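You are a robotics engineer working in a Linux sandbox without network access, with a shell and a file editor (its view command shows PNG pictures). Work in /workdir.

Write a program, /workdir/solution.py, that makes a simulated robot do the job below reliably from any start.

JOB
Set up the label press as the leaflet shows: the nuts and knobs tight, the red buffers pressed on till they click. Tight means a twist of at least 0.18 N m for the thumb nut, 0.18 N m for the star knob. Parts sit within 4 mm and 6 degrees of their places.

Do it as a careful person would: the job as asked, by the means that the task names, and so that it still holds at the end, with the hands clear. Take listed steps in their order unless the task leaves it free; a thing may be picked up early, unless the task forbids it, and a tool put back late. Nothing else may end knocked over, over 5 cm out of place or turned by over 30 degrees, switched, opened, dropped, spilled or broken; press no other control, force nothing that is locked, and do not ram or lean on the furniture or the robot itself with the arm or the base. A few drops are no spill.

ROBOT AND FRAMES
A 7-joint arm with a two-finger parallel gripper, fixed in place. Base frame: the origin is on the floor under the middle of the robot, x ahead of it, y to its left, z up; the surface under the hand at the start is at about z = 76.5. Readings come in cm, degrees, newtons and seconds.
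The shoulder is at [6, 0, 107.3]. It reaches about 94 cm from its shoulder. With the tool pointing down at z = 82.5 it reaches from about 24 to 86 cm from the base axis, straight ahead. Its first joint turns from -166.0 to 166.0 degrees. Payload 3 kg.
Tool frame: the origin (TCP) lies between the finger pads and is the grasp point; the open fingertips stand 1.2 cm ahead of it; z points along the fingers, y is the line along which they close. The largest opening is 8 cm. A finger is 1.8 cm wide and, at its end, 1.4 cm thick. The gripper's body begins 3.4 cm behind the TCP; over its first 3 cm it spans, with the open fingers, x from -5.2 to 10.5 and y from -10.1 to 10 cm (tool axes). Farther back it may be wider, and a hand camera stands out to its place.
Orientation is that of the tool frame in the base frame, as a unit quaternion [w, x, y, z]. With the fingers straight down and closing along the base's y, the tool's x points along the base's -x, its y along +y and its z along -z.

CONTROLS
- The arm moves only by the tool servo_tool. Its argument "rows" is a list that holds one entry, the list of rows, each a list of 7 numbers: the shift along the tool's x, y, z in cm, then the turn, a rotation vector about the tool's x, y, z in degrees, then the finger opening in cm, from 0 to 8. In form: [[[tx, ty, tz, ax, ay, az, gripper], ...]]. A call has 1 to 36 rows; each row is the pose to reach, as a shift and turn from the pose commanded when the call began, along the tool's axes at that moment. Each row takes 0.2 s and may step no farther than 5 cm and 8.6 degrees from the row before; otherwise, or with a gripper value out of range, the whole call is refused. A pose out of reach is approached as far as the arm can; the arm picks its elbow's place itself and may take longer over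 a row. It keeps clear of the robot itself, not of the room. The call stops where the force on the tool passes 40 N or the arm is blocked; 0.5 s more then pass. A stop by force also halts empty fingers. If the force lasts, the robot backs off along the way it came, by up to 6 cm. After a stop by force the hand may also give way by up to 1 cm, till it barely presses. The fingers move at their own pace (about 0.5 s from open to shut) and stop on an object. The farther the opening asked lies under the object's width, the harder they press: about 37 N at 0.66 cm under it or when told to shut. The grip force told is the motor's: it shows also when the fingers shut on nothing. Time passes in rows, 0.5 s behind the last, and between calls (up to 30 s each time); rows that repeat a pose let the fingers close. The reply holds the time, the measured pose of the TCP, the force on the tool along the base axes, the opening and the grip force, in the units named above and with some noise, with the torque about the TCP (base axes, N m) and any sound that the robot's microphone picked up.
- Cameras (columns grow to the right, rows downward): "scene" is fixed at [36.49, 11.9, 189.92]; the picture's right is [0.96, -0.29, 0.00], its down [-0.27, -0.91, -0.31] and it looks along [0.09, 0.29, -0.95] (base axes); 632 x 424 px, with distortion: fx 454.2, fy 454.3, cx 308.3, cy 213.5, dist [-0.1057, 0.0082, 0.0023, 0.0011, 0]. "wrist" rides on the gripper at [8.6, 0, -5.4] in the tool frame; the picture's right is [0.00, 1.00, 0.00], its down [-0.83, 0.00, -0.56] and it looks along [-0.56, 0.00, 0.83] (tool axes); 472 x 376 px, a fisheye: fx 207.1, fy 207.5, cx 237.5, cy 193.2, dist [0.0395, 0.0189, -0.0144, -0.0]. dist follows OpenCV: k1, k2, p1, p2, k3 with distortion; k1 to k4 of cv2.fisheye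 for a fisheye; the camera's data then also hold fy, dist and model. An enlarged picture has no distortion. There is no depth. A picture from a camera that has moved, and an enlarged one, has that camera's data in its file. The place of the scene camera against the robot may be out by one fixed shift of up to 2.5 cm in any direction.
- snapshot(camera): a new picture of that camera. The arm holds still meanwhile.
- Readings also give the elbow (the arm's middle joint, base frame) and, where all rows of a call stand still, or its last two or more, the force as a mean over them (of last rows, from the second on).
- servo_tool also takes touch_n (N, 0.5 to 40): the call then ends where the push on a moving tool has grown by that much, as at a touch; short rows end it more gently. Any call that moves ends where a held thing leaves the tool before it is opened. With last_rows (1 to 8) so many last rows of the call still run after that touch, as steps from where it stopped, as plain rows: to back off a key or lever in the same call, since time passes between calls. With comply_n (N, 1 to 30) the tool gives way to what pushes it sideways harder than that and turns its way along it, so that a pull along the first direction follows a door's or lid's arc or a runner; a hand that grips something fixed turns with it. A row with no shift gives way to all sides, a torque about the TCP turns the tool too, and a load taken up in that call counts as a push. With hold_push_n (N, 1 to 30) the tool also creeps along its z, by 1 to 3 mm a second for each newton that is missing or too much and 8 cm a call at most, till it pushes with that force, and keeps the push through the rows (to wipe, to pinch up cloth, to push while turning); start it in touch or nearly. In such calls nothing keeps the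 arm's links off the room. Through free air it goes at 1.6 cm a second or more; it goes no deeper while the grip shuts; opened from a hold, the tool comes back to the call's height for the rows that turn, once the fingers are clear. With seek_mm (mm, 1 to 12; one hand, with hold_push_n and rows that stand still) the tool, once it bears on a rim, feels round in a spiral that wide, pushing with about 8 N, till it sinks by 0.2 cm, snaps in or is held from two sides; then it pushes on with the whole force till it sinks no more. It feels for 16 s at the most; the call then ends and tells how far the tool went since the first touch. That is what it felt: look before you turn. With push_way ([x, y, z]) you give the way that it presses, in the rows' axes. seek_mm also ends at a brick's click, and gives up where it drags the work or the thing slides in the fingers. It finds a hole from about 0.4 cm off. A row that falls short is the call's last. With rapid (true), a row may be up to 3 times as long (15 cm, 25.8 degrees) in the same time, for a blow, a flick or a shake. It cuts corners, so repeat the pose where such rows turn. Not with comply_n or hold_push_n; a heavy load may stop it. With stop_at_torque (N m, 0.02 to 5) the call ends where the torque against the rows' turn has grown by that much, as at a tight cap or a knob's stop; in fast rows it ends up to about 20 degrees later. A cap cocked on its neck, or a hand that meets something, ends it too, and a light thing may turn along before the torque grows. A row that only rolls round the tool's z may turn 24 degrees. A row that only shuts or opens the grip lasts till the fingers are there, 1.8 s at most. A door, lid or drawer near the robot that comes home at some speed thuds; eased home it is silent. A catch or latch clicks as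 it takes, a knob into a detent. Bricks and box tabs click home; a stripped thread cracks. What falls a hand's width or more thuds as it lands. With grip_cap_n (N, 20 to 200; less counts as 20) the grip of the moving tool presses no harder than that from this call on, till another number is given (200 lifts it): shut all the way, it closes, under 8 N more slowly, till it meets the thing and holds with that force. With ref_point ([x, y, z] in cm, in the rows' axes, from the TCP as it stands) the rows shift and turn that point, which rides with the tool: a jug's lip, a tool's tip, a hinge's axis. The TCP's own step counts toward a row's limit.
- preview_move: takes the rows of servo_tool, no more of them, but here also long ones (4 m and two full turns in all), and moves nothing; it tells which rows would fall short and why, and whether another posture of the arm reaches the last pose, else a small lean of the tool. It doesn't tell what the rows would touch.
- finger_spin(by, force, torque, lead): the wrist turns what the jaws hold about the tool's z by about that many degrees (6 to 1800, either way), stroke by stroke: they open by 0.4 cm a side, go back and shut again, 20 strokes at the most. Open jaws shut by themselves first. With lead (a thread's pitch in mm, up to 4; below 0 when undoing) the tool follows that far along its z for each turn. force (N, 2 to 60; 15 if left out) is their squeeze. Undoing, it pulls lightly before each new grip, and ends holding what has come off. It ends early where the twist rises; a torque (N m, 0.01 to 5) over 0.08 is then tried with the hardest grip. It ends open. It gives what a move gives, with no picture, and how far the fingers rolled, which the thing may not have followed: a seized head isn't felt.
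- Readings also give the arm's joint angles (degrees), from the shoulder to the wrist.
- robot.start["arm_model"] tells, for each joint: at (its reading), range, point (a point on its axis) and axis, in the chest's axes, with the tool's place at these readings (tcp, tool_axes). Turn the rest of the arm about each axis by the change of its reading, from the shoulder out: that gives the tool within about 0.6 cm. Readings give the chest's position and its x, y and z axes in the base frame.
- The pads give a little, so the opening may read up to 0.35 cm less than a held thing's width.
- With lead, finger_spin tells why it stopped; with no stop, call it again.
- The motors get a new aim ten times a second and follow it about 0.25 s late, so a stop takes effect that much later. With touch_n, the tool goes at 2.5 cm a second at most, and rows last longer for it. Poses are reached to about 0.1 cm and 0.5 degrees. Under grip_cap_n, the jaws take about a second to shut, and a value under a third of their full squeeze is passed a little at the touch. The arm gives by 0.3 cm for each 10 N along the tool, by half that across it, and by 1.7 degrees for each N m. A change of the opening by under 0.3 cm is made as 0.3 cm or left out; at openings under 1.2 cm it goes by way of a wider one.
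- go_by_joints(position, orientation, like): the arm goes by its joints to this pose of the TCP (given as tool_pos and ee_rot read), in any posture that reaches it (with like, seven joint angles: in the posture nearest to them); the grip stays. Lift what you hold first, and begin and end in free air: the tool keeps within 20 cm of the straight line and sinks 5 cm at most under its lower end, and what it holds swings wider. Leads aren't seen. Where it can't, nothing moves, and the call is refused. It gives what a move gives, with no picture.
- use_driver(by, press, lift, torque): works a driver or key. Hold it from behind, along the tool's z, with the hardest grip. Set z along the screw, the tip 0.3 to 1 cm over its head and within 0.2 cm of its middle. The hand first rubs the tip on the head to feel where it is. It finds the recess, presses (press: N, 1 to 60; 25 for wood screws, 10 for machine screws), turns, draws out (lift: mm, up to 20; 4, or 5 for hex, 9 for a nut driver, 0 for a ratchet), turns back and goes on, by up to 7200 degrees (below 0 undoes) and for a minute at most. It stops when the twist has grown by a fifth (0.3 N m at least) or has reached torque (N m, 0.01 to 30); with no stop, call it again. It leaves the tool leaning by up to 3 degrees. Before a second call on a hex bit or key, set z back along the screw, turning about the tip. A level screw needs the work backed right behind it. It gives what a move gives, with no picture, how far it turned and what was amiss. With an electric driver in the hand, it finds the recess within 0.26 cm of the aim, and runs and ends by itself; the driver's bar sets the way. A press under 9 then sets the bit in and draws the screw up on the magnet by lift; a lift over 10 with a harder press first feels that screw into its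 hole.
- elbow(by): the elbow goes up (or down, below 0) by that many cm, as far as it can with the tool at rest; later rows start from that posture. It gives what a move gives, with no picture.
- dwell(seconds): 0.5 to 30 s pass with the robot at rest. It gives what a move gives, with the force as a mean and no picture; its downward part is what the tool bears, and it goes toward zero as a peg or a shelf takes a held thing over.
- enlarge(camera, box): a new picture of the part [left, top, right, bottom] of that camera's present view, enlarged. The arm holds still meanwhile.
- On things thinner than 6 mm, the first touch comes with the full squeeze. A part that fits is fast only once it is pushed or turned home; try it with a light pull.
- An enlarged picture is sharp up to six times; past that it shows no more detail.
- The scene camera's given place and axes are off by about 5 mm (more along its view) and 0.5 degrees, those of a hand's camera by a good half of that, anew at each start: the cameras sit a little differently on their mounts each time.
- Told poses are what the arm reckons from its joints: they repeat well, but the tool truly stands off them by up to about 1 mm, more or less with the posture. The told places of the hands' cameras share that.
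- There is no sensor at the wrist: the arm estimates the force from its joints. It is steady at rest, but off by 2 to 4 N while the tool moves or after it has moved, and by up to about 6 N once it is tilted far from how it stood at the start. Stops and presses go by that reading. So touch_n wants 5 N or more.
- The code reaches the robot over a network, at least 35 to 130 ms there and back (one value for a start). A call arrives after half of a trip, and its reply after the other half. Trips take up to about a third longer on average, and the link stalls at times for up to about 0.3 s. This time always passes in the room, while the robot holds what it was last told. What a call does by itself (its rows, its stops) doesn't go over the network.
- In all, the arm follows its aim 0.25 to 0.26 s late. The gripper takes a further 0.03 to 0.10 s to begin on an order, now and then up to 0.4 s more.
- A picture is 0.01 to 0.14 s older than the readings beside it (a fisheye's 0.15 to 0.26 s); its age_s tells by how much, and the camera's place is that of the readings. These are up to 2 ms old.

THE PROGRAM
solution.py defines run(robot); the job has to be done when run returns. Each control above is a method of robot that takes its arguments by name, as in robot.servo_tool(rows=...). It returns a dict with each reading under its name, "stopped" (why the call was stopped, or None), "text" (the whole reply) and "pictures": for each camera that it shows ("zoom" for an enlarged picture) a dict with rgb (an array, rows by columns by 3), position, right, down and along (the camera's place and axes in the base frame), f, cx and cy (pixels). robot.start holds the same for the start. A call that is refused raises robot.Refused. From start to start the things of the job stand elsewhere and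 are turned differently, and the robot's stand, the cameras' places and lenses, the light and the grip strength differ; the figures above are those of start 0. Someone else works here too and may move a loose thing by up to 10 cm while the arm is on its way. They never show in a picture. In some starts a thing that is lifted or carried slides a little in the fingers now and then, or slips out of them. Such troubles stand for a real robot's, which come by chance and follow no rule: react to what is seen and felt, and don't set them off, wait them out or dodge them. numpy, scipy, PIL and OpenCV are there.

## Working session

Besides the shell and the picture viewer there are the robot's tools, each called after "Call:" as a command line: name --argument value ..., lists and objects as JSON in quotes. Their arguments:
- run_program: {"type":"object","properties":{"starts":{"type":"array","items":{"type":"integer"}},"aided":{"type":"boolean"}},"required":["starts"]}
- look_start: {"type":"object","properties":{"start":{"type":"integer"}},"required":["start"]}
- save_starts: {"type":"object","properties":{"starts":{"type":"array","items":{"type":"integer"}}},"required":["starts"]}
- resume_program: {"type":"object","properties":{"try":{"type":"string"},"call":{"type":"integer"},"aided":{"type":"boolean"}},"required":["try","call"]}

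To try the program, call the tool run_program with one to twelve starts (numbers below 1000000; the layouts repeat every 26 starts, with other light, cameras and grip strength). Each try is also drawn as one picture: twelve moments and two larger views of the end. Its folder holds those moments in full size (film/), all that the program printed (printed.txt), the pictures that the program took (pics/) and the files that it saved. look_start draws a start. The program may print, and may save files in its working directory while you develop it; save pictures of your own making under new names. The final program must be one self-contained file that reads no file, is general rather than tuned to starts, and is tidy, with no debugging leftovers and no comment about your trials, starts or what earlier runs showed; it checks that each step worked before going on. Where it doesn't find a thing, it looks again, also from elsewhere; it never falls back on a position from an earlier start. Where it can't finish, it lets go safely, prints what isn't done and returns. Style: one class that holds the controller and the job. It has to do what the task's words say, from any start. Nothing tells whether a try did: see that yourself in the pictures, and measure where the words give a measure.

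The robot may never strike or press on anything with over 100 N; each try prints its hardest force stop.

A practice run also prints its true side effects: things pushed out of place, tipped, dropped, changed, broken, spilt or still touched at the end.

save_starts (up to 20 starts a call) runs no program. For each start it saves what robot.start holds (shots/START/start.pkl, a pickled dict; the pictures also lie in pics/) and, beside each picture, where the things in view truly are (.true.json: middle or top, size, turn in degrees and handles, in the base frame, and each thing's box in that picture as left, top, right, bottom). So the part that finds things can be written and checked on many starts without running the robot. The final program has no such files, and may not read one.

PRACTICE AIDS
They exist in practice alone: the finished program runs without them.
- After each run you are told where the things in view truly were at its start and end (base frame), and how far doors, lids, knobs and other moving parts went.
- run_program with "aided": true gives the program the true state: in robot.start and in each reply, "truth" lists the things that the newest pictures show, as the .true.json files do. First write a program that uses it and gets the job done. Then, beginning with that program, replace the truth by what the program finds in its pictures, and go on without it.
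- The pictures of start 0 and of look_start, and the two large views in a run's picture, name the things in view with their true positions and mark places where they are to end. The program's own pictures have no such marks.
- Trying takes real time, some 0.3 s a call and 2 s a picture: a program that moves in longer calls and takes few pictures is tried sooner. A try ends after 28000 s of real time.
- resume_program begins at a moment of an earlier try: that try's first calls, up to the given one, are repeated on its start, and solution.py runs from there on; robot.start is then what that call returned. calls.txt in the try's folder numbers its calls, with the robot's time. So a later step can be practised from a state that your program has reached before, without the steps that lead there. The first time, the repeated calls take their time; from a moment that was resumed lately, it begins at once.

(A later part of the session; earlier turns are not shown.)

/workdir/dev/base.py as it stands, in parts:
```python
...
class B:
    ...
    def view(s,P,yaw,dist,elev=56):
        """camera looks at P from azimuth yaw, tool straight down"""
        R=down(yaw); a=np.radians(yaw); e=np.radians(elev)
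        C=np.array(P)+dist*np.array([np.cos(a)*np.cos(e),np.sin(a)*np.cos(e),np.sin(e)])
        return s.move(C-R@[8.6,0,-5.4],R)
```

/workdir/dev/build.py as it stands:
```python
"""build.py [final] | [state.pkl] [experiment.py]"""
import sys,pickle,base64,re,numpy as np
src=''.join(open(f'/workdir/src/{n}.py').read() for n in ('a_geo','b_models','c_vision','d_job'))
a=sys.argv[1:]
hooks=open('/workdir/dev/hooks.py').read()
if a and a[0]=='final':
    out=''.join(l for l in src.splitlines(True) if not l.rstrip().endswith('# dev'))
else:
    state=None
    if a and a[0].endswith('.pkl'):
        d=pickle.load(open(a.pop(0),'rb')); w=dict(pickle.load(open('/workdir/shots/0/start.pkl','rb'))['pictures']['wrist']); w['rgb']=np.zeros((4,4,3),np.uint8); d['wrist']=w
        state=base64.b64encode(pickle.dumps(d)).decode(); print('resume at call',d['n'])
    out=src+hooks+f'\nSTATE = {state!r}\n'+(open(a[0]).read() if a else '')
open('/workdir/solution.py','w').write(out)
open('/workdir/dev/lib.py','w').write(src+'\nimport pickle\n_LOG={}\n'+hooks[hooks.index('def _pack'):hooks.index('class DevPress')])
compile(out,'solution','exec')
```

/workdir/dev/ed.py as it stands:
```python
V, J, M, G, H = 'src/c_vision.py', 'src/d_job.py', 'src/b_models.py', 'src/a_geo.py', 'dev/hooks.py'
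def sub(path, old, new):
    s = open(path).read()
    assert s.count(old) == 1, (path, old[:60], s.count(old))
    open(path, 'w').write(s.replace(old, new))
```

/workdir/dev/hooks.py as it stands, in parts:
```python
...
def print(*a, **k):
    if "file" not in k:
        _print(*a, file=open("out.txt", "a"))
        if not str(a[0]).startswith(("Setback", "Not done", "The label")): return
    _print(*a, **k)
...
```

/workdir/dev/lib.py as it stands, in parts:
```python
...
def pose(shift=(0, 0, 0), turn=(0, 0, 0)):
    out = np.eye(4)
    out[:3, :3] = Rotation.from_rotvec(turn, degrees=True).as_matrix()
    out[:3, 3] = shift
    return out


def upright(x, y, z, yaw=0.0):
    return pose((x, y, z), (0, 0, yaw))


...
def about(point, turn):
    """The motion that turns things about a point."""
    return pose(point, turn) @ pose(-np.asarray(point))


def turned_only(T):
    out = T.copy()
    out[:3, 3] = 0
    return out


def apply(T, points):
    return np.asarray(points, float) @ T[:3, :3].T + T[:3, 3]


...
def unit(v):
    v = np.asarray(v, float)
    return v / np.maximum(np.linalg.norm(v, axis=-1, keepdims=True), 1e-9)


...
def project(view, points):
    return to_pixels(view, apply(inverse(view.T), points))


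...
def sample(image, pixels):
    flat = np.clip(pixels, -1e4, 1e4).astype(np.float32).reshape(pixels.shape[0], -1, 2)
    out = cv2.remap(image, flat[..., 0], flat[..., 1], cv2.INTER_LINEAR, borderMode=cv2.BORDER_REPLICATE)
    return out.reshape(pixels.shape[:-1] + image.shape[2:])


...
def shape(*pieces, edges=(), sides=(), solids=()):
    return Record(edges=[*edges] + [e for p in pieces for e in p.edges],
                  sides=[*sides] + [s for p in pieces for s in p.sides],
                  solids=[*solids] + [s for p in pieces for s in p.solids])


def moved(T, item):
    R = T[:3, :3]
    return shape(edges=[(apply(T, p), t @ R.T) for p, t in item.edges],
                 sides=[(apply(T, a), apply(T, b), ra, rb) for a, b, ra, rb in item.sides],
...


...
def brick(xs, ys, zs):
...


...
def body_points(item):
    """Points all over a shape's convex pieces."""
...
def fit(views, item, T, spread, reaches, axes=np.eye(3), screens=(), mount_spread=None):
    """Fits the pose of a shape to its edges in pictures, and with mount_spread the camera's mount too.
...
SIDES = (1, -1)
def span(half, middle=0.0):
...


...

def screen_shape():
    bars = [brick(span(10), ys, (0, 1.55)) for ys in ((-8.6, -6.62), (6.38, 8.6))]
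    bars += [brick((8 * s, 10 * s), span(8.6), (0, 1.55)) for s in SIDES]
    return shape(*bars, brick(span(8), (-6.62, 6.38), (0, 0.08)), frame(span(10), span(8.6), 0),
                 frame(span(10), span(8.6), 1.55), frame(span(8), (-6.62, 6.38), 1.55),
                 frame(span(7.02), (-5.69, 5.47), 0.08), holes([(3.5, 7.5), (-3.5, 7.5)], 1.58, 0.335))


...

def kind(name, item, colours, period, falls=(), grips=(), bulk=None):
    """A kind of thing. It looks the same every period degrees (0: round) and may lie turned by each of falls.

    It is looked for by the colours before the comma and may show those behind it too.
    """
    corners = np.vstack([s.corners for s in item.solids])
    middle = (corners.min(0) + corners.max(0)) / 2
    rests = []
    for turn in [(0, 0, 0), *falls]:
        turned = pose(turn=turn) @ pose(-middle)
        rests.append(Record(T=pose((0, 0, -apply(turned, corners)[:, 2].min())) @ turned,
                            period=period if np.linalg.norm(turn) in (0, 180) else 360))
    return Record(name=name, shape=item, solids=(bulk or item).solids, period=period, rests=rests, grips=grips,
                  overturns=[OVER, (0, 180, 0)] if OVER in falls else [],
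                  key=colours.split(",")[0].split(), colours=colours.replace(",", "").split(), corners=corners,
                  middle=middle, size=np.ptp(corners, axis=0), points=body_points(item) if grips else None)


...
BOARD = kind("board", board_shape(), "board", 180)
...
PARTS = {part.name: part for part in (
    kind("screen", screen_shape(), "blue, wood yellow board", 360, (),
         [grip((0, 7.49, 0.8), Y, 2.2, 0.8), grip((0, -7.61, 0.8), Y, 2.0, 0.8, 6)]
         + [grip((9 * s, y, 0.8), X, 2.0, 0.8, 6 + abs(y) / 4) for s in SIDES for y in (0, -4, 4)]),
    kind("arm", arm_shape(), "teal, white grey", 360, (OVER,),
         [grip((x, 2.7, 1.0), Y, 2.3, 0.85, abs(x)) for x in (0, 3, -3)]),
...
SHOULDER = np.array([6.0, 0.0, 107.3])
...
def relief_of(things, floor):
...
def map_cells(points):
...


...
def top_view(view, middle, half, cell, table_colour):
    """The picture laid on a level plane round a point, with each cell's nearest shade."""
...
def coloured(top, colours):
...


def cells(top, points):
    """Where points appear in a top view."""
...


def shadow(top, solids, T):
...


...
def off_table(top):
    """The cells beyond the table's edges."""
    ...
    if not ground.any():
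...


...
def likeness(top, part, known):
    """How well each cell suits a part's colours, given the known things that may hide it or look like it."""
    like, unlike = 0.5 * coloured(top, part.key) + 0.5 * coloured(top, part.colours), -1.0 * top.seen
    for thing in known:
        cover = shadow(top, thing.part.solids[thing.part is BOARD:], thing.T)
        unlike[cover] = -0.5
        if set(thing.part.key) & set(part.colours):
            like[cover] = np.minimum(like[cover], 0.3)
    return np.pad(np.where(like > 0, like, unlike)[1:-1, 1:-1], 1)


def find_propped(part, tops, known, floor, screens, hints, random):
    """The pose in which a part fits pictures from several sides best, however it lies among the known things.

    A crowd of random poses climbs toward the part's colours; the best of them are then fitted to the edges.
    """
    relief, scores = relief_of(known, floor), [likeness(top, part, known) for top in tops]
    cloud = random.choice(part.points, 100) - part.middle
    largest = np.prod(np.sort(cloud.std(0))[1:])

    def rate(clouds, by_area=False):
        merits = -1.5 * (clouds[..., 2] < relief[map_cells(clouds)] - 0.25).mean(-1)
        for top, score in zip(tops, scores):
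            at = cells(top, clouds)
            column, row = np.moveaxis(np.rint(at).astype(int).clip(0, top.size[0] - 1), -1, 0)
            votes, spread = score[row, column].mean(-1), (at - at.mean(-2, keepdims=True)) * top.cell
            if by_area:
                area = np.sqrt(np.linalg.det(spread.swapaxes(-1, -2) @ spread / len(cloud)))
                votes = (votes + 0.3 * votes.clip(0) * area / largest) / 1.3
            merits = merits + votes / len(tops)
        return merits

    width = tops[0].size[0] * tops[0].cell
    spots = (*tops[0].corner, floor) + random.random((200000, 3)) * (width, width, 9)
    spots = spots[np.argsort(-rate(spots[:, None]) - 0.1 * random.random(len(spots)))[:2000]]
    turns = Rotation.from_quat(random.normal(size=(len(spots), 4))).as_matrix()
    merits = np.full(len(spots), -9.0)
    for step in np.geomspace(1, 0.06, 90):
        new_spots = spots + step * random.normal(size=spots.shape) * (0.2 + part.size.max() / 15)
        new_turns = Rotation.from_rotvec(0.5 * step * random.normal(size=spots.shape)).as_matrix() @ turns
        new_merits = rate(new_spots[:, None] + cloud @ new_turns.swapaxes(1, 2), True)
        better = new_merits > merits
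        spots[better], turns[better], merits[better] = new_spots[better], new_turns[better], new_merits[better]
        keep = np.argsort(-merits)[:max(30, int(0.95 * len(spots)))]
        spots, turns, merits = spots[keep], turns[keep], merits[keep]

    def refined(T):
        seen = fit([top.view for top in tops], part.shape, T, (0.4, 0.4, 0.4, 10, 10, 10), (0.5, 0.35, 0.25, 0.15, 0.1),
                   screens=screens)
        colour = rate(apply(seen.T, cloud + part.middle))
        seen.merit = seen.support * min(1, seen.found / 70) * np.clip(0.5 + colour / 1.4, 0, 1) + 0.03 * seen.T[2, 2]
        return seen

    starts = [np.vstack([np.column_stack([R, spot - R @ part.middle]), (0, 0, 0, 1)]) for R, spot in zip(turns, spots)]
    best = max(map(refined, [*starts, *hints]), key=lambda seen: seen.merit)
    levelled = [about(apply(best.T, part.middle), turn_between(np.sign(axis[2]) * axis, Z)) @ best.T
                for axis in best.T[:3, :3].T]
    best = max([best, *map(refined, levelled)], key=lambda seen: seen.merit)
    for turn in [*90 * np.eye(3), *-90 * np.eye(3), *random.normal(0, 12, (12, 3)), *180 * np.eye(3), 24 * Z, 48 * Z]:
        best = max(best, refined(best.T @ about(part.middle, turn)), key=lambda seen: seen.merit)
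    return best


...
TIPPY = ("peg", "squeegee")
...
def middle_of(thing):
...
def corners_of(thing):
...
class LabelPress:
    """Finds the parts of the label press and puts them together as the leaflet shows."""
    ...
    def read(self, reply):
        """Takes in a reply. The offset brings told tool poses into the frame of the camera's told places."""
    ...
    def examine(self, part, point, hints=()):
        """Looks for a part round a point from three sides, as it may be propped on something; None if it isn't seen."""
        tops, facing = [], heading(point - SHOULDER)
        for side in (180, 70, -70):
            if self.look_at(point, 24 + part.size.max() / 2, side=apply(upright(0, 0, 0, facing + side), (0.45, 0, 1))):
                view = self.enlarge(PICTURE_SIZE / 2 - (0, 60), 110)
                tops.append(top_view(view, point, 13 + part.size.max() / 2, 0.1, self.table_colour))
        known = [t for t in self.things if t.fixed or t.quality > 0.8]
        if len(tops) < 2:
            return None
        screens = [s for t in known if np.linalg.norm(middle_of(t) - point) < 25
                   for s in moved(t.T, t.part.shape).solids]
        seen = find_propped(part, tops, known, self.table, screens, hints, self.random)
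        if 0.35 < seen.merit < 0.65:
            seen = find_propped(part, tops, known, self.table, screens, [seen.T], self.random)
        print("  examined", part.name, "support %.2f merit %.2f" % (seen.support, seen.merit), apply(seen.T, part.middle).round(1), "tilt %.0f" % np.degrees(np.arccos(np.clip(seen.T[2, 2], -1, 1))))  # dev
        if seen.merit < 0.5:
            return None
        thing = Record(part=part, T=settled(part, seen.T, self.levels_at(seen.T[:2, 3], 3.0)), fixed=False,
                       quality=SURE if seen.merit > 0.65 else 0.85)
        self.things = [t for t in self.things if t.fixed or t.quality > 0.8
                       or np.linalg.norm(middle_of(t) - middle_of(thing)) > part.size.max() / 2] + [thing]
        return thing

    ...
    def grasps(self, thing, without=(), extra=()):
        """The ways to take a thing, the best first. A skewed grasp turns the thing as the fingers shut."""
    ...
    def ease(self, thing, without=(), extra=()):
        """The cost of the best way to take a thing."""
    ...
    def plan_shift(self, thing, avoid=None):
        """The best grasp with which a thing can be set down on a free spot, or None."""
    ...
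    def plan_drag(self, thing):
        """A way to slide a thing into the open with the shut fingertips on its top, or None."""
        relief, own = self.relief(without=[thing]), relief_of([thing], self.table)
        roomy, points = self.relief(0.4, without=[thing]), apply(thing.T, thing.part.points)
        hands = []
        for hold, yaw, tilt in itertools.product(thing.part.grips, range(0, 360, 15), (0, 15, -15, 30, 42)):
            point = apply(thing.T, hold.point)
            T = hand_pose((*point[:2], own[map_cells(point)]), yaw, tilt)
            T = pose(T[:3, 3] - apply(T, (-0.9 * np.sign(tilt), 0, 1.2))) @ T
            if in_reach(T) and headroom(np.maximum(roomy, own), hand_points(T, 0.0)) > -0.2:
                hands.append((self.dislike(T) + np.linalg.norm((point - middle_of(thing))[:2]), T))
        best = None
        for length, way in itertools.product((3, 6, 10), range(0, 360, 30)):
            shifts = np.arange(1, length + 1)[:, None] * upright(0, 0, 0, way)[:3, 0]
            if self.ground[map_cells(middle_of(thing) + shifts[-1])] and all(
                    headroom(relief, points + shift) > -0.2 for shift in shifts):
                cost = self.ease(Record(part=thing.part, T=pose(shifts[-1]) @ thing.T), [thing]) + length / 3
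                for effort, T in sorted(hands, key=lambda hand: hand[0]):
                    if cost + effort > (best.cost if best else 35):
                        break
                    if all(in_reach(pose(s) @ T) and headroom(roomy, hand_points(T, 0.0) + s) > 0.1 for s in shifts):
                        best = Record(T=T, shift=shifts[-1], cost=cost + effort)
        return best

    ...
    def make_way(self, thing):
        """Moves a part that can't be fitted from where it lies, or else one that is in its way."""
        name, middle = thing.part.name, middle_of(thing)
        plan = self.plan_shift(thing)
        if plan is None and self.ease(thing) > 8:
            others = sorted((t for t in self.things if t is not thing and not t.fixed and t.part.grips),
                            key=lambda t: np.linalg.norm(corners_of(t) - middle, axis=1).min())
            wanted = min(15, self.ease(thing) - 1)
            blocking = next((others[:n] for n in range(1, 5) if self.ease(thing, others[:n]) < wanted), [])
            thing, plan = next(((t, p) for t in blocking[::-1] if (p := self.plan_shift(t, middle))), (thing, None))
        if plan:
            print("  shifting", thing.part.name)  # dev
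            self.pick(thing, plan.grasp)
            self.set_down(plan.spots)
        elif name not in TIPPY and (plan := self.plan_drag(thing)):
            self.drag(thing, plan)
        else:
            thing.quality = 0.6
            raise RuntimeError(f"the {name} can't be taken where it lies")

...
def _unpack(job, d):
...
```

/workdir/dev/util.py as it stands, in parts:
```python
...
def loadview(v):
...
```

```bash
cd /workdir; export OMP_NUM_THREADS=1 OPENBLAS_NUM_THREADS=1; cat > dev/t22.py <<'EOF'
import sys,time; sys.path.insert(0,'dev')
from util import *
import lib as S
from lib import *
CASES={'knob':[('027_start131','817',['718','762','817','888','931','986'])],
 'screen':[('027_start139','967',['678','727','742','792','804','885','920','967']),('026_start106','667',['590','617','667']),('027_start135','580',['580'])],
 'other':[('026_start113','788',['749','788']),('027_start139','451',['435','451']),('027_start141','795',['795']),('027_start133','116',['116']),('021_start67','692',['677']),('019_start31','372',['327'])],
 'false':[('027_start131',None,['751','775','808']),('027_start138',None,['218','261']),('026_start118',None,['604','613'])]}
def load(run,n):
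    d=pickle.load(open('runs/%s/f%s_examine.pkl'%(run,n),'rb'))
    class R: Refused=KeyError; start=pickle.load(open('/workdir/shots/0/start.pkl','rb'))
    job=S.LabelPress(R); S._unpack(job,d['before']); part=PARTS[d['name']]; point=d['point']
    tops=[top_view(loadview(v),point,13+part.size.max()/2,0.1,job.table_colour) for v in d['views']]
    known=[t for t in job.things if t.fixed or t.quality>0.8]
    screens=[s for t in known if np.linalg.norm(middle_of(t)-point)<25 for s in moved(t.T,t.part.shape).solids]
    return d,job,part,tops,known,screens
if __name__=='__main__':
  for kind in sys.argv[1:]:
    for run,ref,ns in CASES[kind]:
        R=pickle.load(open('runs/%s/f%s_examine.pkl'%(run,ref),'rb'))['out'].T if ref else np.eye(4)
        for n in ns:
            d,job,part,tops,known,screens=load(run,n)
            t=time.time(); o=S.find_propped(part,tops,known,job.table,screens,[],np.random.default_rng(1))
            err=np.linalg.norm(apply(o.T,part.middle)-apply(R,part.middle)); ang=np.degrees(np.arccos(np.clip(o.T[:3,2]@R[:3,2],-1,1)))
            print(run,n,part.name,'was %.2f now %.2f (s %.2f) err %.1f ang %.0f'%(d['out'].merit,o.merit,o.support,err,ang),'%.0fs'%(time.time()-t),flush=True)
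EOF
(python3 dev/t22.py knob other > /tmp/o1 2>&1 &  python3 dev/t22.py screen > /tmp/o2 2>&1; wait); cat /tmp/o1 /tmp/o2
```

```text
027_start131 718 knob was 0.38 now 0.45 (s 0.57) err 15.7 ang 97 7s
027_start131 762 knob was 0.41 now 0.32 (s 0.31) err 0.6 ang 46 5s
027_start131 817 knob was 0.49 now 0.48 (s 0.58) err 0.0 ang 0 6s
027_start131 888 knob was 0.33 now 0.25 (s 0.29) err 17.8 ang 99 5s
027_start131 931 knob was 0.30 now 0.36 (s 0.34) err 0.4 ang 61 5s
027_start131 986 knob was 0.42 now 0.48 (s 0.59) err 0.0 ang 1 5s
026_start113 749 pot was 0.31 now 0.28 (s 0.44) err 2.7 ang 137 6s
026_start113 788 pot was 0.64 now 0.64 (s 0.86) err 0.0 ang 0 6s
027_start139 435 buffer was 0.68 now 0.69 (s 0.66) err 0.2 ang 101 3s
027_start139 451 buffer was 0.80 now 0.71 (s 0.68) err 0.2 ang 98 3s
027_start141 795 pot was 0.88 now 0.88 (s 0.86) err 0.0 ang 1 5s
027_start133 116 arm was 0.84 now 0.84 (s 0.81) err 0.0 ang 1 9s
021_start67 677 clamp was 0.55 now 0.94 (s 0.91) err 0.2 ang 5 6s
019_start31 327 strap was 0.29 now 0.99 (s 0.96) err 0.0 ang 180 7s
027_start139 678 screen was 0.22 now 0.25 (s 0.29) err 2.1 ang 3 12s
027_start139 727 screen was 0.32 now 0.27 (s 0.30) err 3.5 ang 15 10s
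027_start139 742 screen was 0.31 now 0.19 (s 0.18) err 3.6 ang 12 11s
027_start139 792 screen was 0.35 now 0.22 (s 0.21) err 2.0 ang 28 11s
027_start139 804 screen was 0.30 now 0.23 (s 0.23) err 2.4 ang 9 9s
027_start139 885 screen was 0.46 now 0.29 (s 0.38) err 2.3 ang 174 11s
027_start139 920 screen was 0.43 now 0.23 (s 0.23) err 1.1 ang 18 10s
027_start139 967 screen was 0.81 now 0.26 (s 0.35) err 3.5 ang 165 12s
026_start106 590 screen was 0.34 now 0.24 (s 0.30) err 3.4 ang 173 13s
026_start106 617 screen was 0.29 now 0.23 (s 0.28) err 4.0 ang 173 14s
026_start106 667 screen was 0.91 now 0.47 (s 0.62) err 3.1 ang 180 16s
027_start135 580 screen was 0.90 now 0.49 (s 0.60) err 0.8 ang 175 13s
```

```bash
cd /workdir; export OMP_NUM_THREADS=1 OPENBLAS_NUM_THREADS=1; cat > /tmp/e2.py <<'EOF'
import sys; sys.path.insert(0,'dev')
from ed import *
s=open(V).read()
i=s.index('def find_propped(')
s=s[:i]+'''def find_propped(part, tops, known, floor, screens, hints, random):
    """The pose in which a part fits pictures from several sides best, however it lies among the known things.

    A crowd of random poses climbs toward the part's colours; the best of them are then fitted to the edges,
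    and the very best is jolted and fitted again and again.
    """
    relief, scores = relief_of(known, floor), [likeness(top, part, known) for top in tops]
    cloud = random.choice(part.face, 100) - part.middle
    largest, scale = np.prod(np.sort(cloud.std(0))[1:]), 0.2 + part.size.max() / 15

    def rate(clouds, by_area=False):
        gaps = clouds[..., 2] - relief[map_cells(clouds)]
        merits = -1.5 * (gaps < -0.25).mean(-1)
        for top, score in zip(tops, scores):
            at = cells(top, clouds)
            column, row = np.moveaxis(np.rint(at).astype(int).clip(0, top.size[0] - 1), -1, 0)
            votes, spread = score[row, column].mean(-1), (at - at.mean(-2, keepdims=True)) * top.cell
            if by_area:
                area = np.sqrt(np.linalg.det(spread.swapaxes(-1, -2) @ spread / len(cloud)).clip(0))
                votes = (votes + 0.3 * votes.clip(0) * area / largest) / 1.3
            merits = merits + votes / len(tops)
        return merits

    width = tops[0].size[0] * tops[0].cell
    spots = (*tops[0].corner, floor) + random.random((200000, 3)) * (width, width, 9)
    spots = spots[np.argsort(-rate(spots[:, None]) - 0.1 * random.random(len(spots)))[:2000]]
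    turns = Rotation.from_quat(random.normal(size=(len(spots), 4))).as_matrix()
    merits = np.full(len(spots), -9.0)
    for step in np.geomspace(1, 0.06, 90):
        new_spots = spots + step * scale * random.normal(size=spots.shape)
        new_turns = Rotation.from_rotvec(0.5 * step * random.normal(size=spots.shape)).as_matrix() @ turns
        new_merits = rate(new_spots[:, None] + cloud @ new_turns.swapaxes(1, 2), True)
        better = new_merits > merits
        spots[better], turns[better], merits[better] = new_spots[better], new_turns[better], new_merits[better]
        keep = np.argsort(-merits)[:max(30, int(0.95 * len(spots)))]
        spots, turns, merits = spots[keep], turns[keep], merits[keep]

    def refined(T):
        reaches = np.geomspace(max(0.5, random.random() * scale), 0.1, 6)
        seen = fit([top.view for top in tops], part.shape, T, (scale, scale, scale, 10, 10, 10), reaches,
                   screens=screens)
        colour = rate(apply(seen.T, cloud + part.middle))
        seen.merit = seen.support * min(1, seen.found / 70) * np.clip(0.5 + colour / 1.4, 0, 1) + 0.03 * seen.T[2, 2]
        return seen

    def fittest(poses):
        return max(map(refined, poses), key=lambda seen: seen.merit)

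    starts = [np.vstack([np.column_stack([R, spot - R @ part.middle]), (0, 0, 0, 1)]) for R, spot in zip(turns, spots)]
    best = fittest([*starts, *hints])
    for _ in range(3):
        before, middle = best.merit, apply(best.T, part.middle)
        resting = [upright(*middle, yaw) @ turned_only(rest.T) @ pose(-part.middle)
                   for rest in part.rests for yaw in np.arange(0, rest.period or 1, 30) + 30 * random.random()]
        best = max(best, fittest(resting), key=lambda seen: seen.merit)
        for turn in [*90 * np.eye(3), *-90 * np.eye(3), *180 * np.eye(3), 24 * Z, 48 * Z, *random.normal(0, 12, (12, 3))]:
            jolted = pose(random.normal(0, 0.4 * scale, 3)) @ best.T @ about(part.middle, turn)
            best = max(best, refined(jolted), key=lambda seen: seen.merit)
        if not 0.2 < best.merit < 0.8:
            break
    return best
'''
open(V,'w').write(s)
sub(M,'def kind(name, item, colours, period, falls=(), grips=(), bulk=None):','def kind(name, item, colours, period, falls=(), grips=(), bulk=None, face=None):')
sub(M,'''points=body_points(item) if grips else None)''','''points=body_points(item) if grips else None,
                  face=body_points(face or item) if grips else None)''')
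sub(M,'''for s in SIDES for y in (0, -4, 4)]),''','''for s in SIDES for y in (0, -4, 4)],
         face=brick(span(7.02), (-5.69, 5.47), (0, 0.08))),''')
EOF
python3 /tmp/e2.py; python3 dev/build.py; (python3 dev/t22.py knob other > /tmp/o1 2>&1 &  python3 dev/t22.py screen > /tmp/o2 2>&1; wait); cat /tmp/o1 /tmp/o2
```

```text
027_start131 718 knob was 0.38 now 0.47 (s 0.56) err 15.9 ang 97 23s
027_start131 762 knob was 0.41 now 0.54 (s 0.57) err 0.1 ang 3 25s
027_start131 817 knob was 0.49 now 0.49 (s 0.59) err 0.0 ang 0 25s
027_start131 888 knob was 0.33 now 0.31 (s 0.34) err 18.2 ang 99 23s
027_start131 931 knob was 0.30 now 0.55 (s 0.59) err 0.1 ang 1 25s
027_start131 986 knob was 0.42 now 0.48 (s 0.59) err 0.0 ang 1 25s
026_start113 749 pot was 0.31 now 0.29 (s 0.41) err 2.5 ang 43 24s
026_start113 788 pot was 0.64 now 0.64 (s 0.86) err 0.0 ang 0 24s
027_start139 435 buffer was 0.68 now 0.76 (s 0.84) err 0.1 ang 1 12s
027_start139 451 buffer was 0.80 now 0.81 (s 0.85) err 0.0 ang 0 7s
027_start141 795 pot was 0.88 now 0.87 (s 0.86) err 0.0 ang 1 12s
027_start133 116 arm was 0.84 now 0.83 (s 0.80) err 0.0 ang 0 24s
021_start67 677 clamp was 0.55 now 0.90 (s 0.87) err 0.2 ang 7 14s
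019_start31 327 strap was 0.29 now 0.99 (s 0.96) err 0.0 ang 180 11s
027_start139 678 screen was 0.22 now 0.30 (s 0.33) err 1.5 ang 160 42s
027_start139 727 screen was 0.32 now 0.80 (s 0.89) err 0.0 ang 180 34s
027_start139 742 screen was 0.31 now 0.42 (s 0.40) err 0.7 ang 6 45s
027_start139 792 screen was 0.35 now 0.40 (s 0.46) err 1.9 ang 160 41s
027_start139 804 screen was 0.30 now 0.42 (s 0.51) err 2.6 ang 180 43s
027_start139 885 screen was 0.46 now 0.26 (s 0.29) err 2.3 ang 155 41s
027_start139 920 screen was 0.43 now 0.74 (s 0.78) err 0.0 ang 180 41s
027_start139 967 screen was 0.81 now 0.83 (s 0.92) err 0.0 ang 180 42s
026_start106 590 screen was 0.34 now 0.38 (s 0.37) err 1.8 ang 2 44s
026_start106 617 screen was 0.29 now 0.91 (s 0.97) err 0.1 ang 0 32s
026_start106 667 screen was 0.91 now 0.39 (s 0.43) err 1.3 ang 169 45s
027_start135 580 screen was 0.90 now 0.87 (s 0.97) err 0.0 ang 0 30s
```

```bash
cd /workdir; ls -d runs/0*_start* | wc -l; grep -l "slipped out" runs/*/out.txt runs/*/printed.txt 2>/dev/null | cut -d/ -f2 | sort -u | tr '\n' ' '; echo; grep -h "Setback" runs/01[6-9]*/out.txt runs/02*/out.txt | sort | uniq -c | sort -rn | head -30
```

```text
113
013_start0 016_start0 017_start36 017_start38 017_start39 019_start36 019_start58 019_start67 021_start35 021_start58 021_start67 024_start78 024_start80 024_start81 024_start86 024_start87 024_start93 026_start106 026_start109 026_start112 026_start116 026_start119 027_start130 027_start131 027_start132 027_start134 027_start135 027_start136 027_start141 
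    129 Setback: the arm finds no way to where it has to go
    122 Setback: CHAOS slip
     54 Setback: the arm did not get where it was sent
     16 Setback: no loose knob was found
     13 Setback: the nut can't be taken where it lies
     11 Setback: the strap did not go on
     11 Setback: no loose buffer was found
      9 Setback: the screen did not go on
      9 Setback: the block is not where it was
      9 Setback: no loose nut was found
      9 Setback: no loose block was found
      8 Setback: the strap is not where it was
      8 Setback: the platen is not where it was
      8 Setback: the block slipped out of the fingers
      7 Setback: the strap slipped out of the fingers
      6 Setback: there is no room for the knob
      6 Setback: the strap can't be taken where it lies
      6 Setback: the pot can't be taken where it lies
      6 Setback: the platen slipped out of the fingers
      6 Setback: the nut is not where it was
      6 Setback: the block can't be taken where it lies
      5 Setback: row 1 steps farther than a row can; nothing moved
      4 Setback: the buffer lies the other way up
      4 Setback: the arm slipped out of the fingers
      3 Setback: the peg slipped out of the fingers
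      3 Setback: the nut slipped out of the fingers
      3 Setback: the nut lies the other way up
      3 Setback: the knob is not where it was
      3 Setback: the knob has turned in the fingers
      2 Setback: the screen slipped out of the fingers
```

```bash
cd /workdir; export OMP_NUM_THREADS=1 OPENBLAS_NUM_THREADS=1; cat > /tmp/e3.py <<'EOF'
import sys; sys.path.insert(0,'dev')
from ed import *
sub(M,'bulk=None, face=None):','bulk=None, zones=()):')
sub(M,'''                  face=body_points(face or item) if grips else None)''','''                  zones=[body_points(zone) for zone in zones or [item] if grips])''')
sub(M,'''         face=brick(span(7.02), (-5.69, 5.47), (0, 0.08))),''','''         zones=(brick(span(7.02), (-5.69, 5.47), (0, 0.08)), screen_bars())),''')
sub(M,'''def screen_shape():
    bars = [brick(span(10), ys, (0, 1.55)) for ys in ((-8.6, -6.62), (6.38, 8.6))]
    bars += [brick((8 * s, 10 * s), span(8.6), (0, 1.55)) for s in SIDES]
    return shape(*bars, brick''','''def screen_bars():
    return shape(*[brick(span(10), ys, (0, 1.55)) for ys in ((-8.6, -6.62), (6.38, 8.6))],
                 *[brick((8 * s, 10 * s), span(8.6), (0, 1.55)) for s in SIDES])


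def screen_shape():
    return shape(screen_bars(), brick''')
sub(V,'''    like, unlike = 0.5 * coloured(top, part.key) + 0.5 * coloured(top, part.colours), -1.0 * top.seen
''','''    key, any_own = coloured(top, part.key), coloured(top, part.colours)
    like, unlike = np.dstack([0.5 * key + 0.5 * any_own, any_own & ~key]), -1.0 * top.seen
''')
sub(V,'''    return np.pad(np.where(like > 0, like, unlike)[1:-1, 1:-1], 1)''','''    return np.pad(np.where(like > 0, like, unlike[..., None])[1:-1, 1:-1], ((1, 1), (1, 1), (0, 0)))''')
sub(V,'''    cloud = random.choice(part.face, 100) - part.middle
''','''    zones = np.arange(100) % len(part.zones)
    cloud = np.array([random.choice(part.zones[zone]) for zone in zones]) - part.middle
''')
sub(V,'score[row, column].mean(-1), (at','score[row, column, zones[:at.shape[-2]]].mean(-1), (at')
s=open(V).read()
i=s.index('    def fittest(')
s=s[:i]+'''    def fittest(poses, best):
        for T in poses:
            best = max(best, refined(T), key=lambda seen: seen.merit)
        return best

    starts = [np.vstack([np.column_stack([R, spot - R @ part.middle]), (0, 0, 0, 1)]) for R, spot in zip(turns, spots)]
    best = fittest([*starts[1:], *hints], refined(starts[0]))
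    for _ in range(3):
        middle = apply(best.T, part.middle)
        best = fittest([upright(*middle, yaw) @ turned_only(rest.T) @ pose(-part.middle) for rest in part.rests
                        for yaw in np.arange(0, rest.period or 1, 30) + 30 * random.random()], best)
        for turn in [*90 * np.eye(3), *-90 * np.eye(3), 24 * Z, 48 * Z, *random.normal(0, 10, (12, 3))]:
            best = fittest([pose(random.normal(0, 0.3 * scale, 3)) @ best.T @ about(part.middle, turn)], best)
        best = fittest([best.T @ about(part.middle, turn) for turn in 180 * np.eye(3)], best)
        if not 0.2 < best.merit < 0.7:
            break
    return best
'''
open(V,'w').write(s)
sub(V,"np.geomspace(max(0.5, random.random() * scale), 0.1, 6)","np.geomspace(max(0.5, random.random() * scale), 0.1, 5)")
EOF
python3 /tmp/e3.py; python3 dev/build.py; sed -i 's/^            print(run,n,part.name/            cv2.imwrite("\/tmp\/ex_%s_%s.png"%(run,n),np.hstack([drawfit(t.view,[(part.shape,o.T)],1) for t in tops]))\n&/' dev/t22.py; (python3 dev/t22.py knob false > /tmp/o1 2>&1 &  python3 dev/t22.py screen > /tmp/o2 2>&1; wait); cat /tmp/o1 /tmp/o2
```

```text
027_start131 718 knob was 0.38 now 0.46 (s 0.58) err 16.0 ang 96 19s
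027_start131 762 knob was 0.41 now 0.54 (s 0.57) err 0.1 ang 2 20s
027_start131 817 knob was 0.49 now 0.49 (s 0.59) err 0.0 ang 0 19s
027_start131 888 knob was 0.33 now 0.30 (s 0.32) err 17.8 ang 99 19s
027_start131 931 knob was 0.30 now 0.57 (s 0.60) err 0.1 ang 1 21s
027_start131 986 knob was 0.42 now 0.49 (s 0.59) err 0.0 ang 1 20s
027_start131 751 knob was 0.23 now 0.27 (s 0.38) err 101.9 ang 22 19s
027_start131 775 knob was 0.29 now 0.29 (s 0.29) err 82.3 ang 95 20s
027_start131 808 knob was 0.24 now 0.24 (s 0.40) err 101.0 ang 54 20s
027_start138 218 nut was 0.14 now 0.17 (s 0.42) err 96.8 ang 9 6s
027_start138 261 nut was 0.29 now 0.32 (s 0.64) err 113.9 ang 84 15s
026_start118 604 knob was 0.15 now 0.17 (s 0.28) err 100.5 ang 48 11s
026_start118 613 knob was 0.26 now 0.24 (s 0.34) err 102.0 ang 44 20s
027_start139 678 screen was 0.22 now 0.98 (s 0.95) err 0.1 ang 1 19s
027_start139 727 screen was 0.32 now 0.99 (s 0.96) err 0.0 ang 0 19s
027_start139 742 screen was 0.31 now 0.97 (s 0.94) err 0.1 ang 0 19s
027_start139 792 screen was 0.35 now 0.98 (s 0.95) err 0.1 ang 0 17s
027_start139 804 screen was 0.30 now 0.94 (s 0.92) err 0.0 ang 0 18s
027_start139 885 screen was 0.46 now 1.00 (s 0.97) err 0.1 ang 1 18s
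027_start139 920 screen was 0.43 now 0.99 (s 0.96) err 0.0 ang 0 20s
027_start139 967 screen was 0.81 now 1.00 (s 0.97) err 0.0 ang 0 18s
026_start106 590 screen was 0.34 now 1.01 (s 0.98) err 0.0 ang 0 18s
026_start106 617 screen was 0.29 now 1.00 (s 0.97) err 0.1 ang 0 19s
026_start106 667 screen was 0.91 now 1.01 (s 0.99) err 0.0 ang 0 17s
027_start135 580 screen was 0.90 now 1.00 (s 0.97) err 0.0 ang 0 17s
```

```bash
cd /workdir; python3 -c "
import cv2,numpy as np
cv2.imwrite('/tmp/k.png',np.vstack([cv2.imread('/tmp/ex_027_start131_%s.png'%n) for n in ('718','888')]))"
```

```text
(no output)
```

View /tmp/k.png

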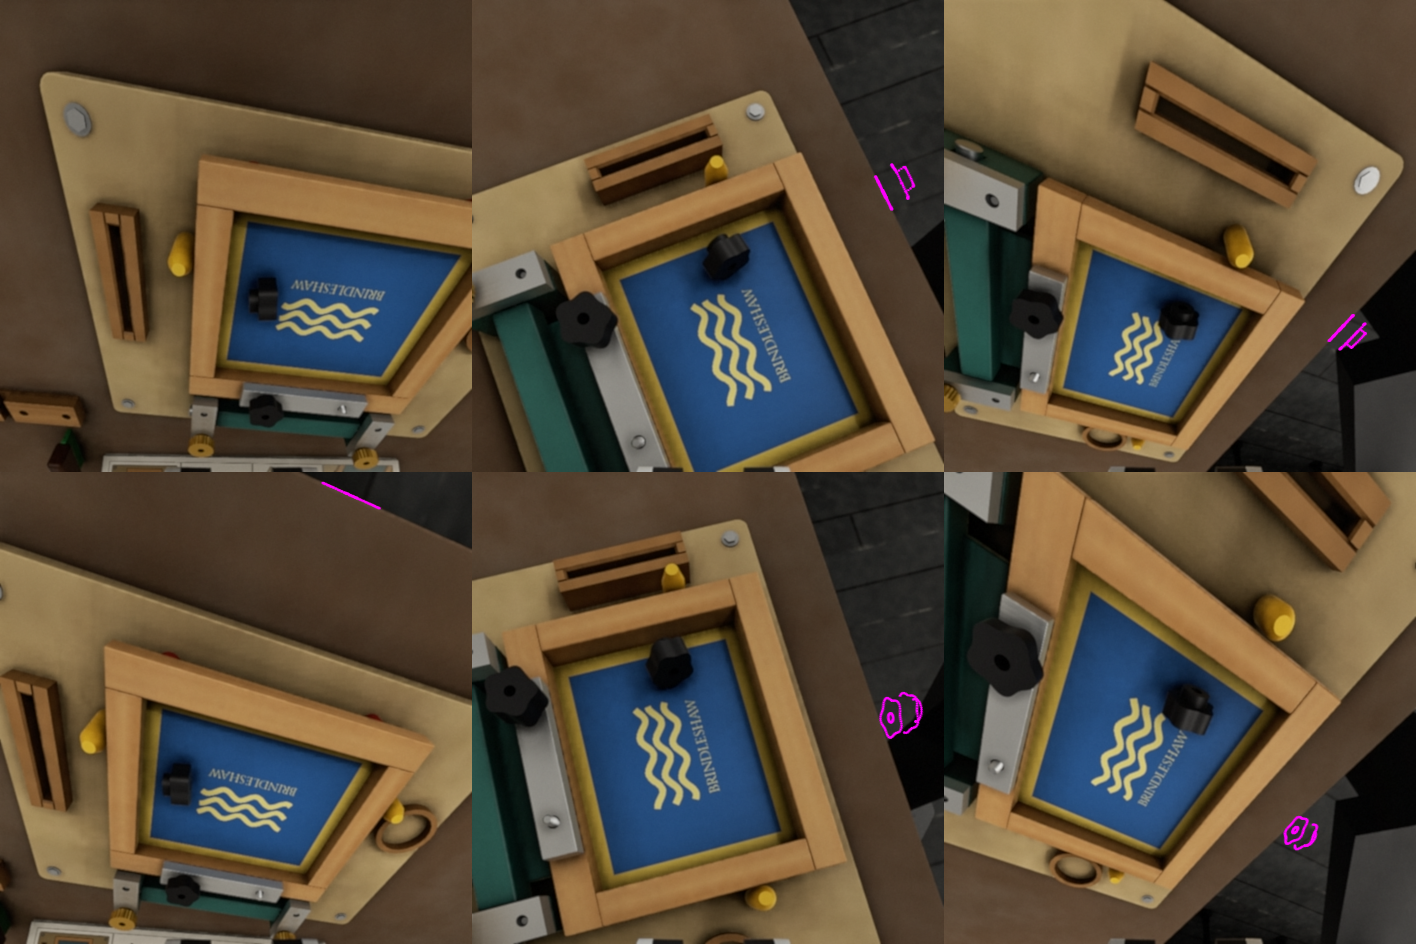

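```bash
cd /workdir; export OMP_NUM_THREADS=1 OPENBLAS_NUM_THREADS=1; cat > /tmp/e4.py <<'EOF'
import sys; sys.path.insert(0,'dev')
from ed import *
sub(V,'''    for thing in known:
        cover = shadow(top, thing.part.solids[thing.part is BOARD:], thing.T)
''','''    like[off_table(top)] *= 0.1
    for thing in known:
        cover = shadow(top, thing.part.solids[thing.part is BOARD:], thing.T)
''')
sub(V,'''    """How well each cell suits a part's colours, given the known things that may hide it or look like it."""''',
'''    """How well each cell suits each zone of a part, given the known things that may hide it or look like it."""''')
sub(M,'''    It is looked for by the colours before the comma and may show those behind it too.
''','''    It is looked for by the colours before the comma and may show those behind it too. Of two zones,
    the second shows only the latter.
''')
sub(J,'''        if 0.35 < seen.merit < 0.65:
            seen = find_propped(part, tops, known, self.table, screens, [seen.T], self.random)
''','')
sub(J,'if seen.merit < 0.5:','if seen.merit < 0.42:')
sub(J,'''        hands = []
        for hold, yaw, tilt in itertools.product(thing.part.grips, range(0, 360, 15), (0, 15, -15, 30, 42)):
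            point = apply(thing.T, hold.point)
''','''        tops = points[points[:, 2] > points[:, 2].max() - 0.3]
        nearest = tops[np.linalg.norm(tops - SHOULDER, axis=1).argmin()]
        places = [apply(thing.T, hold.point) for hold in thing.part.grips]
        places.append(nearest + 0.7 * unit((middle_of(thing) - nearest) * (1, 1, 0)))
        hands = []
        for point, yaw, tilt in itertools.product(places, range(0, 360, 15), (0, 15, -15, 30, 42, 50)):
''')
sub(J,'''        name, middle = thing.part.name, middle_of(thing)
        plan = self.plan_shift(thing)
        if plan is None and self.ease(thing) > 8:
            others = sorted((t for t in self.things if t is not thing and not t.fixed and t.part.grips),
                            key=lambda t: np.linalg.norm(corners_of(t) - middle, axis=1).min())
''','''        name, middle = thing.part.name, middle_of(thing)
        others = sorted((t for t in self.things if t is not thing and not t.fixed and t.part.grips),
                        key=lambda t: np.linalg.norm(corners_of(t) - middle, axis=1).min())
        plan = self.plan_shift(thing)
        if plan is None and self.ease(thing) > 8:
''')
sub(J,'elif name not in TIPPY and (plan','elif not (name in TIPPY and self.grasps(thing, others)) and (plan')
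EOF
python3 /tmp/e4.py; python3 dev/build.py; ls runs/027_start132/state* runs/026_start104/state* | tr '\n' ' '; grep -v "^   " runs/027_start132/out.txt | tail -12 | cut -c1-200;  (python3 dev/t22.py knob > /tmp/o1 2>&1 &  python3 dev/t22.py other false > /tmp/o2 2>&1; wait); cat /tmp/o1 /tmp/o2
```

```text
runs/026_start104/state_045_step0.pkl runs/026_start104/state_066_step1.pkl runs/026_start104/state_089_step2.pkl runs/026_start104/state_103_recover.pkl runs/026_start104/state_108_step2.pkl runs/026_start104/state_132_step3.pkl runs/026_start104/state_153_step4.pkl runs/026_start104/state_159_recover.pkl runs/026_start104/state_163_step4.pkl runs/026_start104/state_166_recover.pkl runs/026_start104/state_170_step4.pkl runs/026_start104/state_173_recover.pkl runs/026_start104/state_177_step4.pkl runs/026_start104/state_180_recover.pkl runs/026_start104/state_184_step4.pkl runs/026_start104/state_187_recover.pkl runs/026_start104/state_191_step4.pkl runs/026_start104/state_194_recover.pkl runs/026_start104/state_198_step4.pkl runs/026_start104/state_202_end.pkl runs/027_start132/state_046_step0.pkl runs/027_start132/state_057_recover.pkl runs/027_start132/state_062_step0.pkl runs/027_start132/state_076_recover.pkl runs/027_start132/state_081_step0.pkl runs/027_start132/state_087_recover.pkl runs/027_start132/state_091_step0.pkl runs/027_start132/state_109_step0.pkl runs/027_start132/state_132_step1.pkl runs/027_start132/state_135_recover.pkl runs/027_start132/state_139_step1.pkl runs/027_start132/state_142_recover.pkl runs/027_start132/state_146_step1.pkl runs/027_start132/state_149_recover.pkl runs/027_start132/state_153_step1.pkl runs/027_start132/state_156_recover.pkl runs/027_start132/state_160_step1.pkl runs/027_start132/state_163_recover.pkl runs/027_start132/state_167_step1.pkl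 runs/027_start132/state_171_end.pkl Setback: the block can't be taken where it lies
STEP 1 block t 288.7 call 139 cpu 81
Setback: the block can't be taken where it lies
STEP 1 block t 303.4 call 146 cpu 90
Setback: the block can't be taken where it lies
STEP 1 block t 318.4 call 153 cpu 100
Setback: the block can't be taken where it lies
STEP 1 block t 333.1 call 160 cpu 109
Setback: the block can't be taken where it lies
STEP 1 block t 347.7 call 167 cpu 117
Setback: the block can't be taken where it lies
Not done: block, arm, strap, strap, nut, nut, platen, buffer, buffer, peg, peg, screen, clamp, knob, knob, pot, squeegee
027_start131 718 knob was 0.38 now 0.55 (s 0.63) err 0.0 ang 1 20s
027_start131 762 knob was 0.41 now 0.44 (s 0.57) err 0.1 ang 1 21s
027_start131 817 knob was 0.49 now 0.46 (s 0.59) err 0.0 ang 0 21s
027_start131 888 knob was 0.33 now 0.53 (s 0.54) err 0.1 ang 1 21s
027_start131 931 knob was 0.30 now 0.46 (s 0.60) err 0.1 ang 1 22s
027_start131 986 knob was 0.42 now 0.48 (s 0.59) err 0.0 ang 1 21s
026_start113 749 pot was 0.31 now 0.67 (s 0.90) err 0.1 ang 2 20s
026_start113 788 pot was 0.64 now 0.20 (s 0.30) err 1.9 ang 103 10s
027_start139 435 buffer was 0.68 now 0.78 (s 0.84) err 0.1 ang 1 6s
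027_start139 451 buffer was 0.80 now 0.80 (s 0.85) err 0.0 ang 0 5s
027_start141 795 pot was 0.88 now 0.87 (s 0.86) err 0.0 ang 0 11s
027_start133 116 arm was 0.84 now 0.78 (s 0.75) err 0.0 ang 0 20s
021_start67 677 clamp was 0.55 now 0.94 (s 0.92) err 0.1 ang 4 12s
019_start31 327 strap was 0.29 now 0.99 (s 0.96) err 0.0 ang 180 10s
027_start131 751 knob was 0.23 now 0.19 (s 0.32) err 101.4 ang 25 11s
027_start131 775 knob was 0.29 now 0.38 (s 0.41) err 93.3 ang 14 20s
027_start131 808 knob was 0.24 now 0.23 (s 0.39) err 101.6 ang 2 19s
027_start138 218 nut was 0.14 now 0.17 (s 0.42) err 96.8 ang 9 6s
027_start138 261 nut was 0.29 now 0.32 (s 0.64) err 113.9 ang 84 14s
026_start118 604 knob was 0.15 now 0.49 (s 0.92) err 109.8 ang 34 16s
026_start118 613 knob was 0.26 now 0.19 (s 0.32) err 101.4 ang 97 8s
```

```bash
cd /workdir; export OMP_NUM_THREADS=1 OPENBLAS_NUM_THREADS=1; cat > /tmp/a.py <<'EOF'
import sys; sys.path.insert(0,'dev')
from t22 import *
rows=[]
for run,n in (('026_start113','788'),('027_start131','762'),('026_start118','604')):
    d,job,part,tops,known,screens=load(run,n)
    row=[]
    for t in tops:
        l=likeness(t,part,known)[...,0]
        x,y=np.meshgrid(*[np.arange(t.size[0])]*2); P=np.dstack([t.corner[0]+x*t.cell,t.corner[1]+y*t.cell,0*x+t.z])
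        im=sample(t.view.rgb,project(t.view,P))[...,::-1]
        row+= [cv2.resize(np.ascontiguousarray(im),(300,300)),cv2.resize(cv2.cvtColor(((l+1)*127).astype(np.uint8),cv2.COLOR_GRAY2BGR),(300,300))]
    rows.append(np.hstack(row))
cv2.imwrite('/tmp/k.png',np.vstack(rows))
EOF
python3 /tmp/a.py
```

```text
(no output)
```

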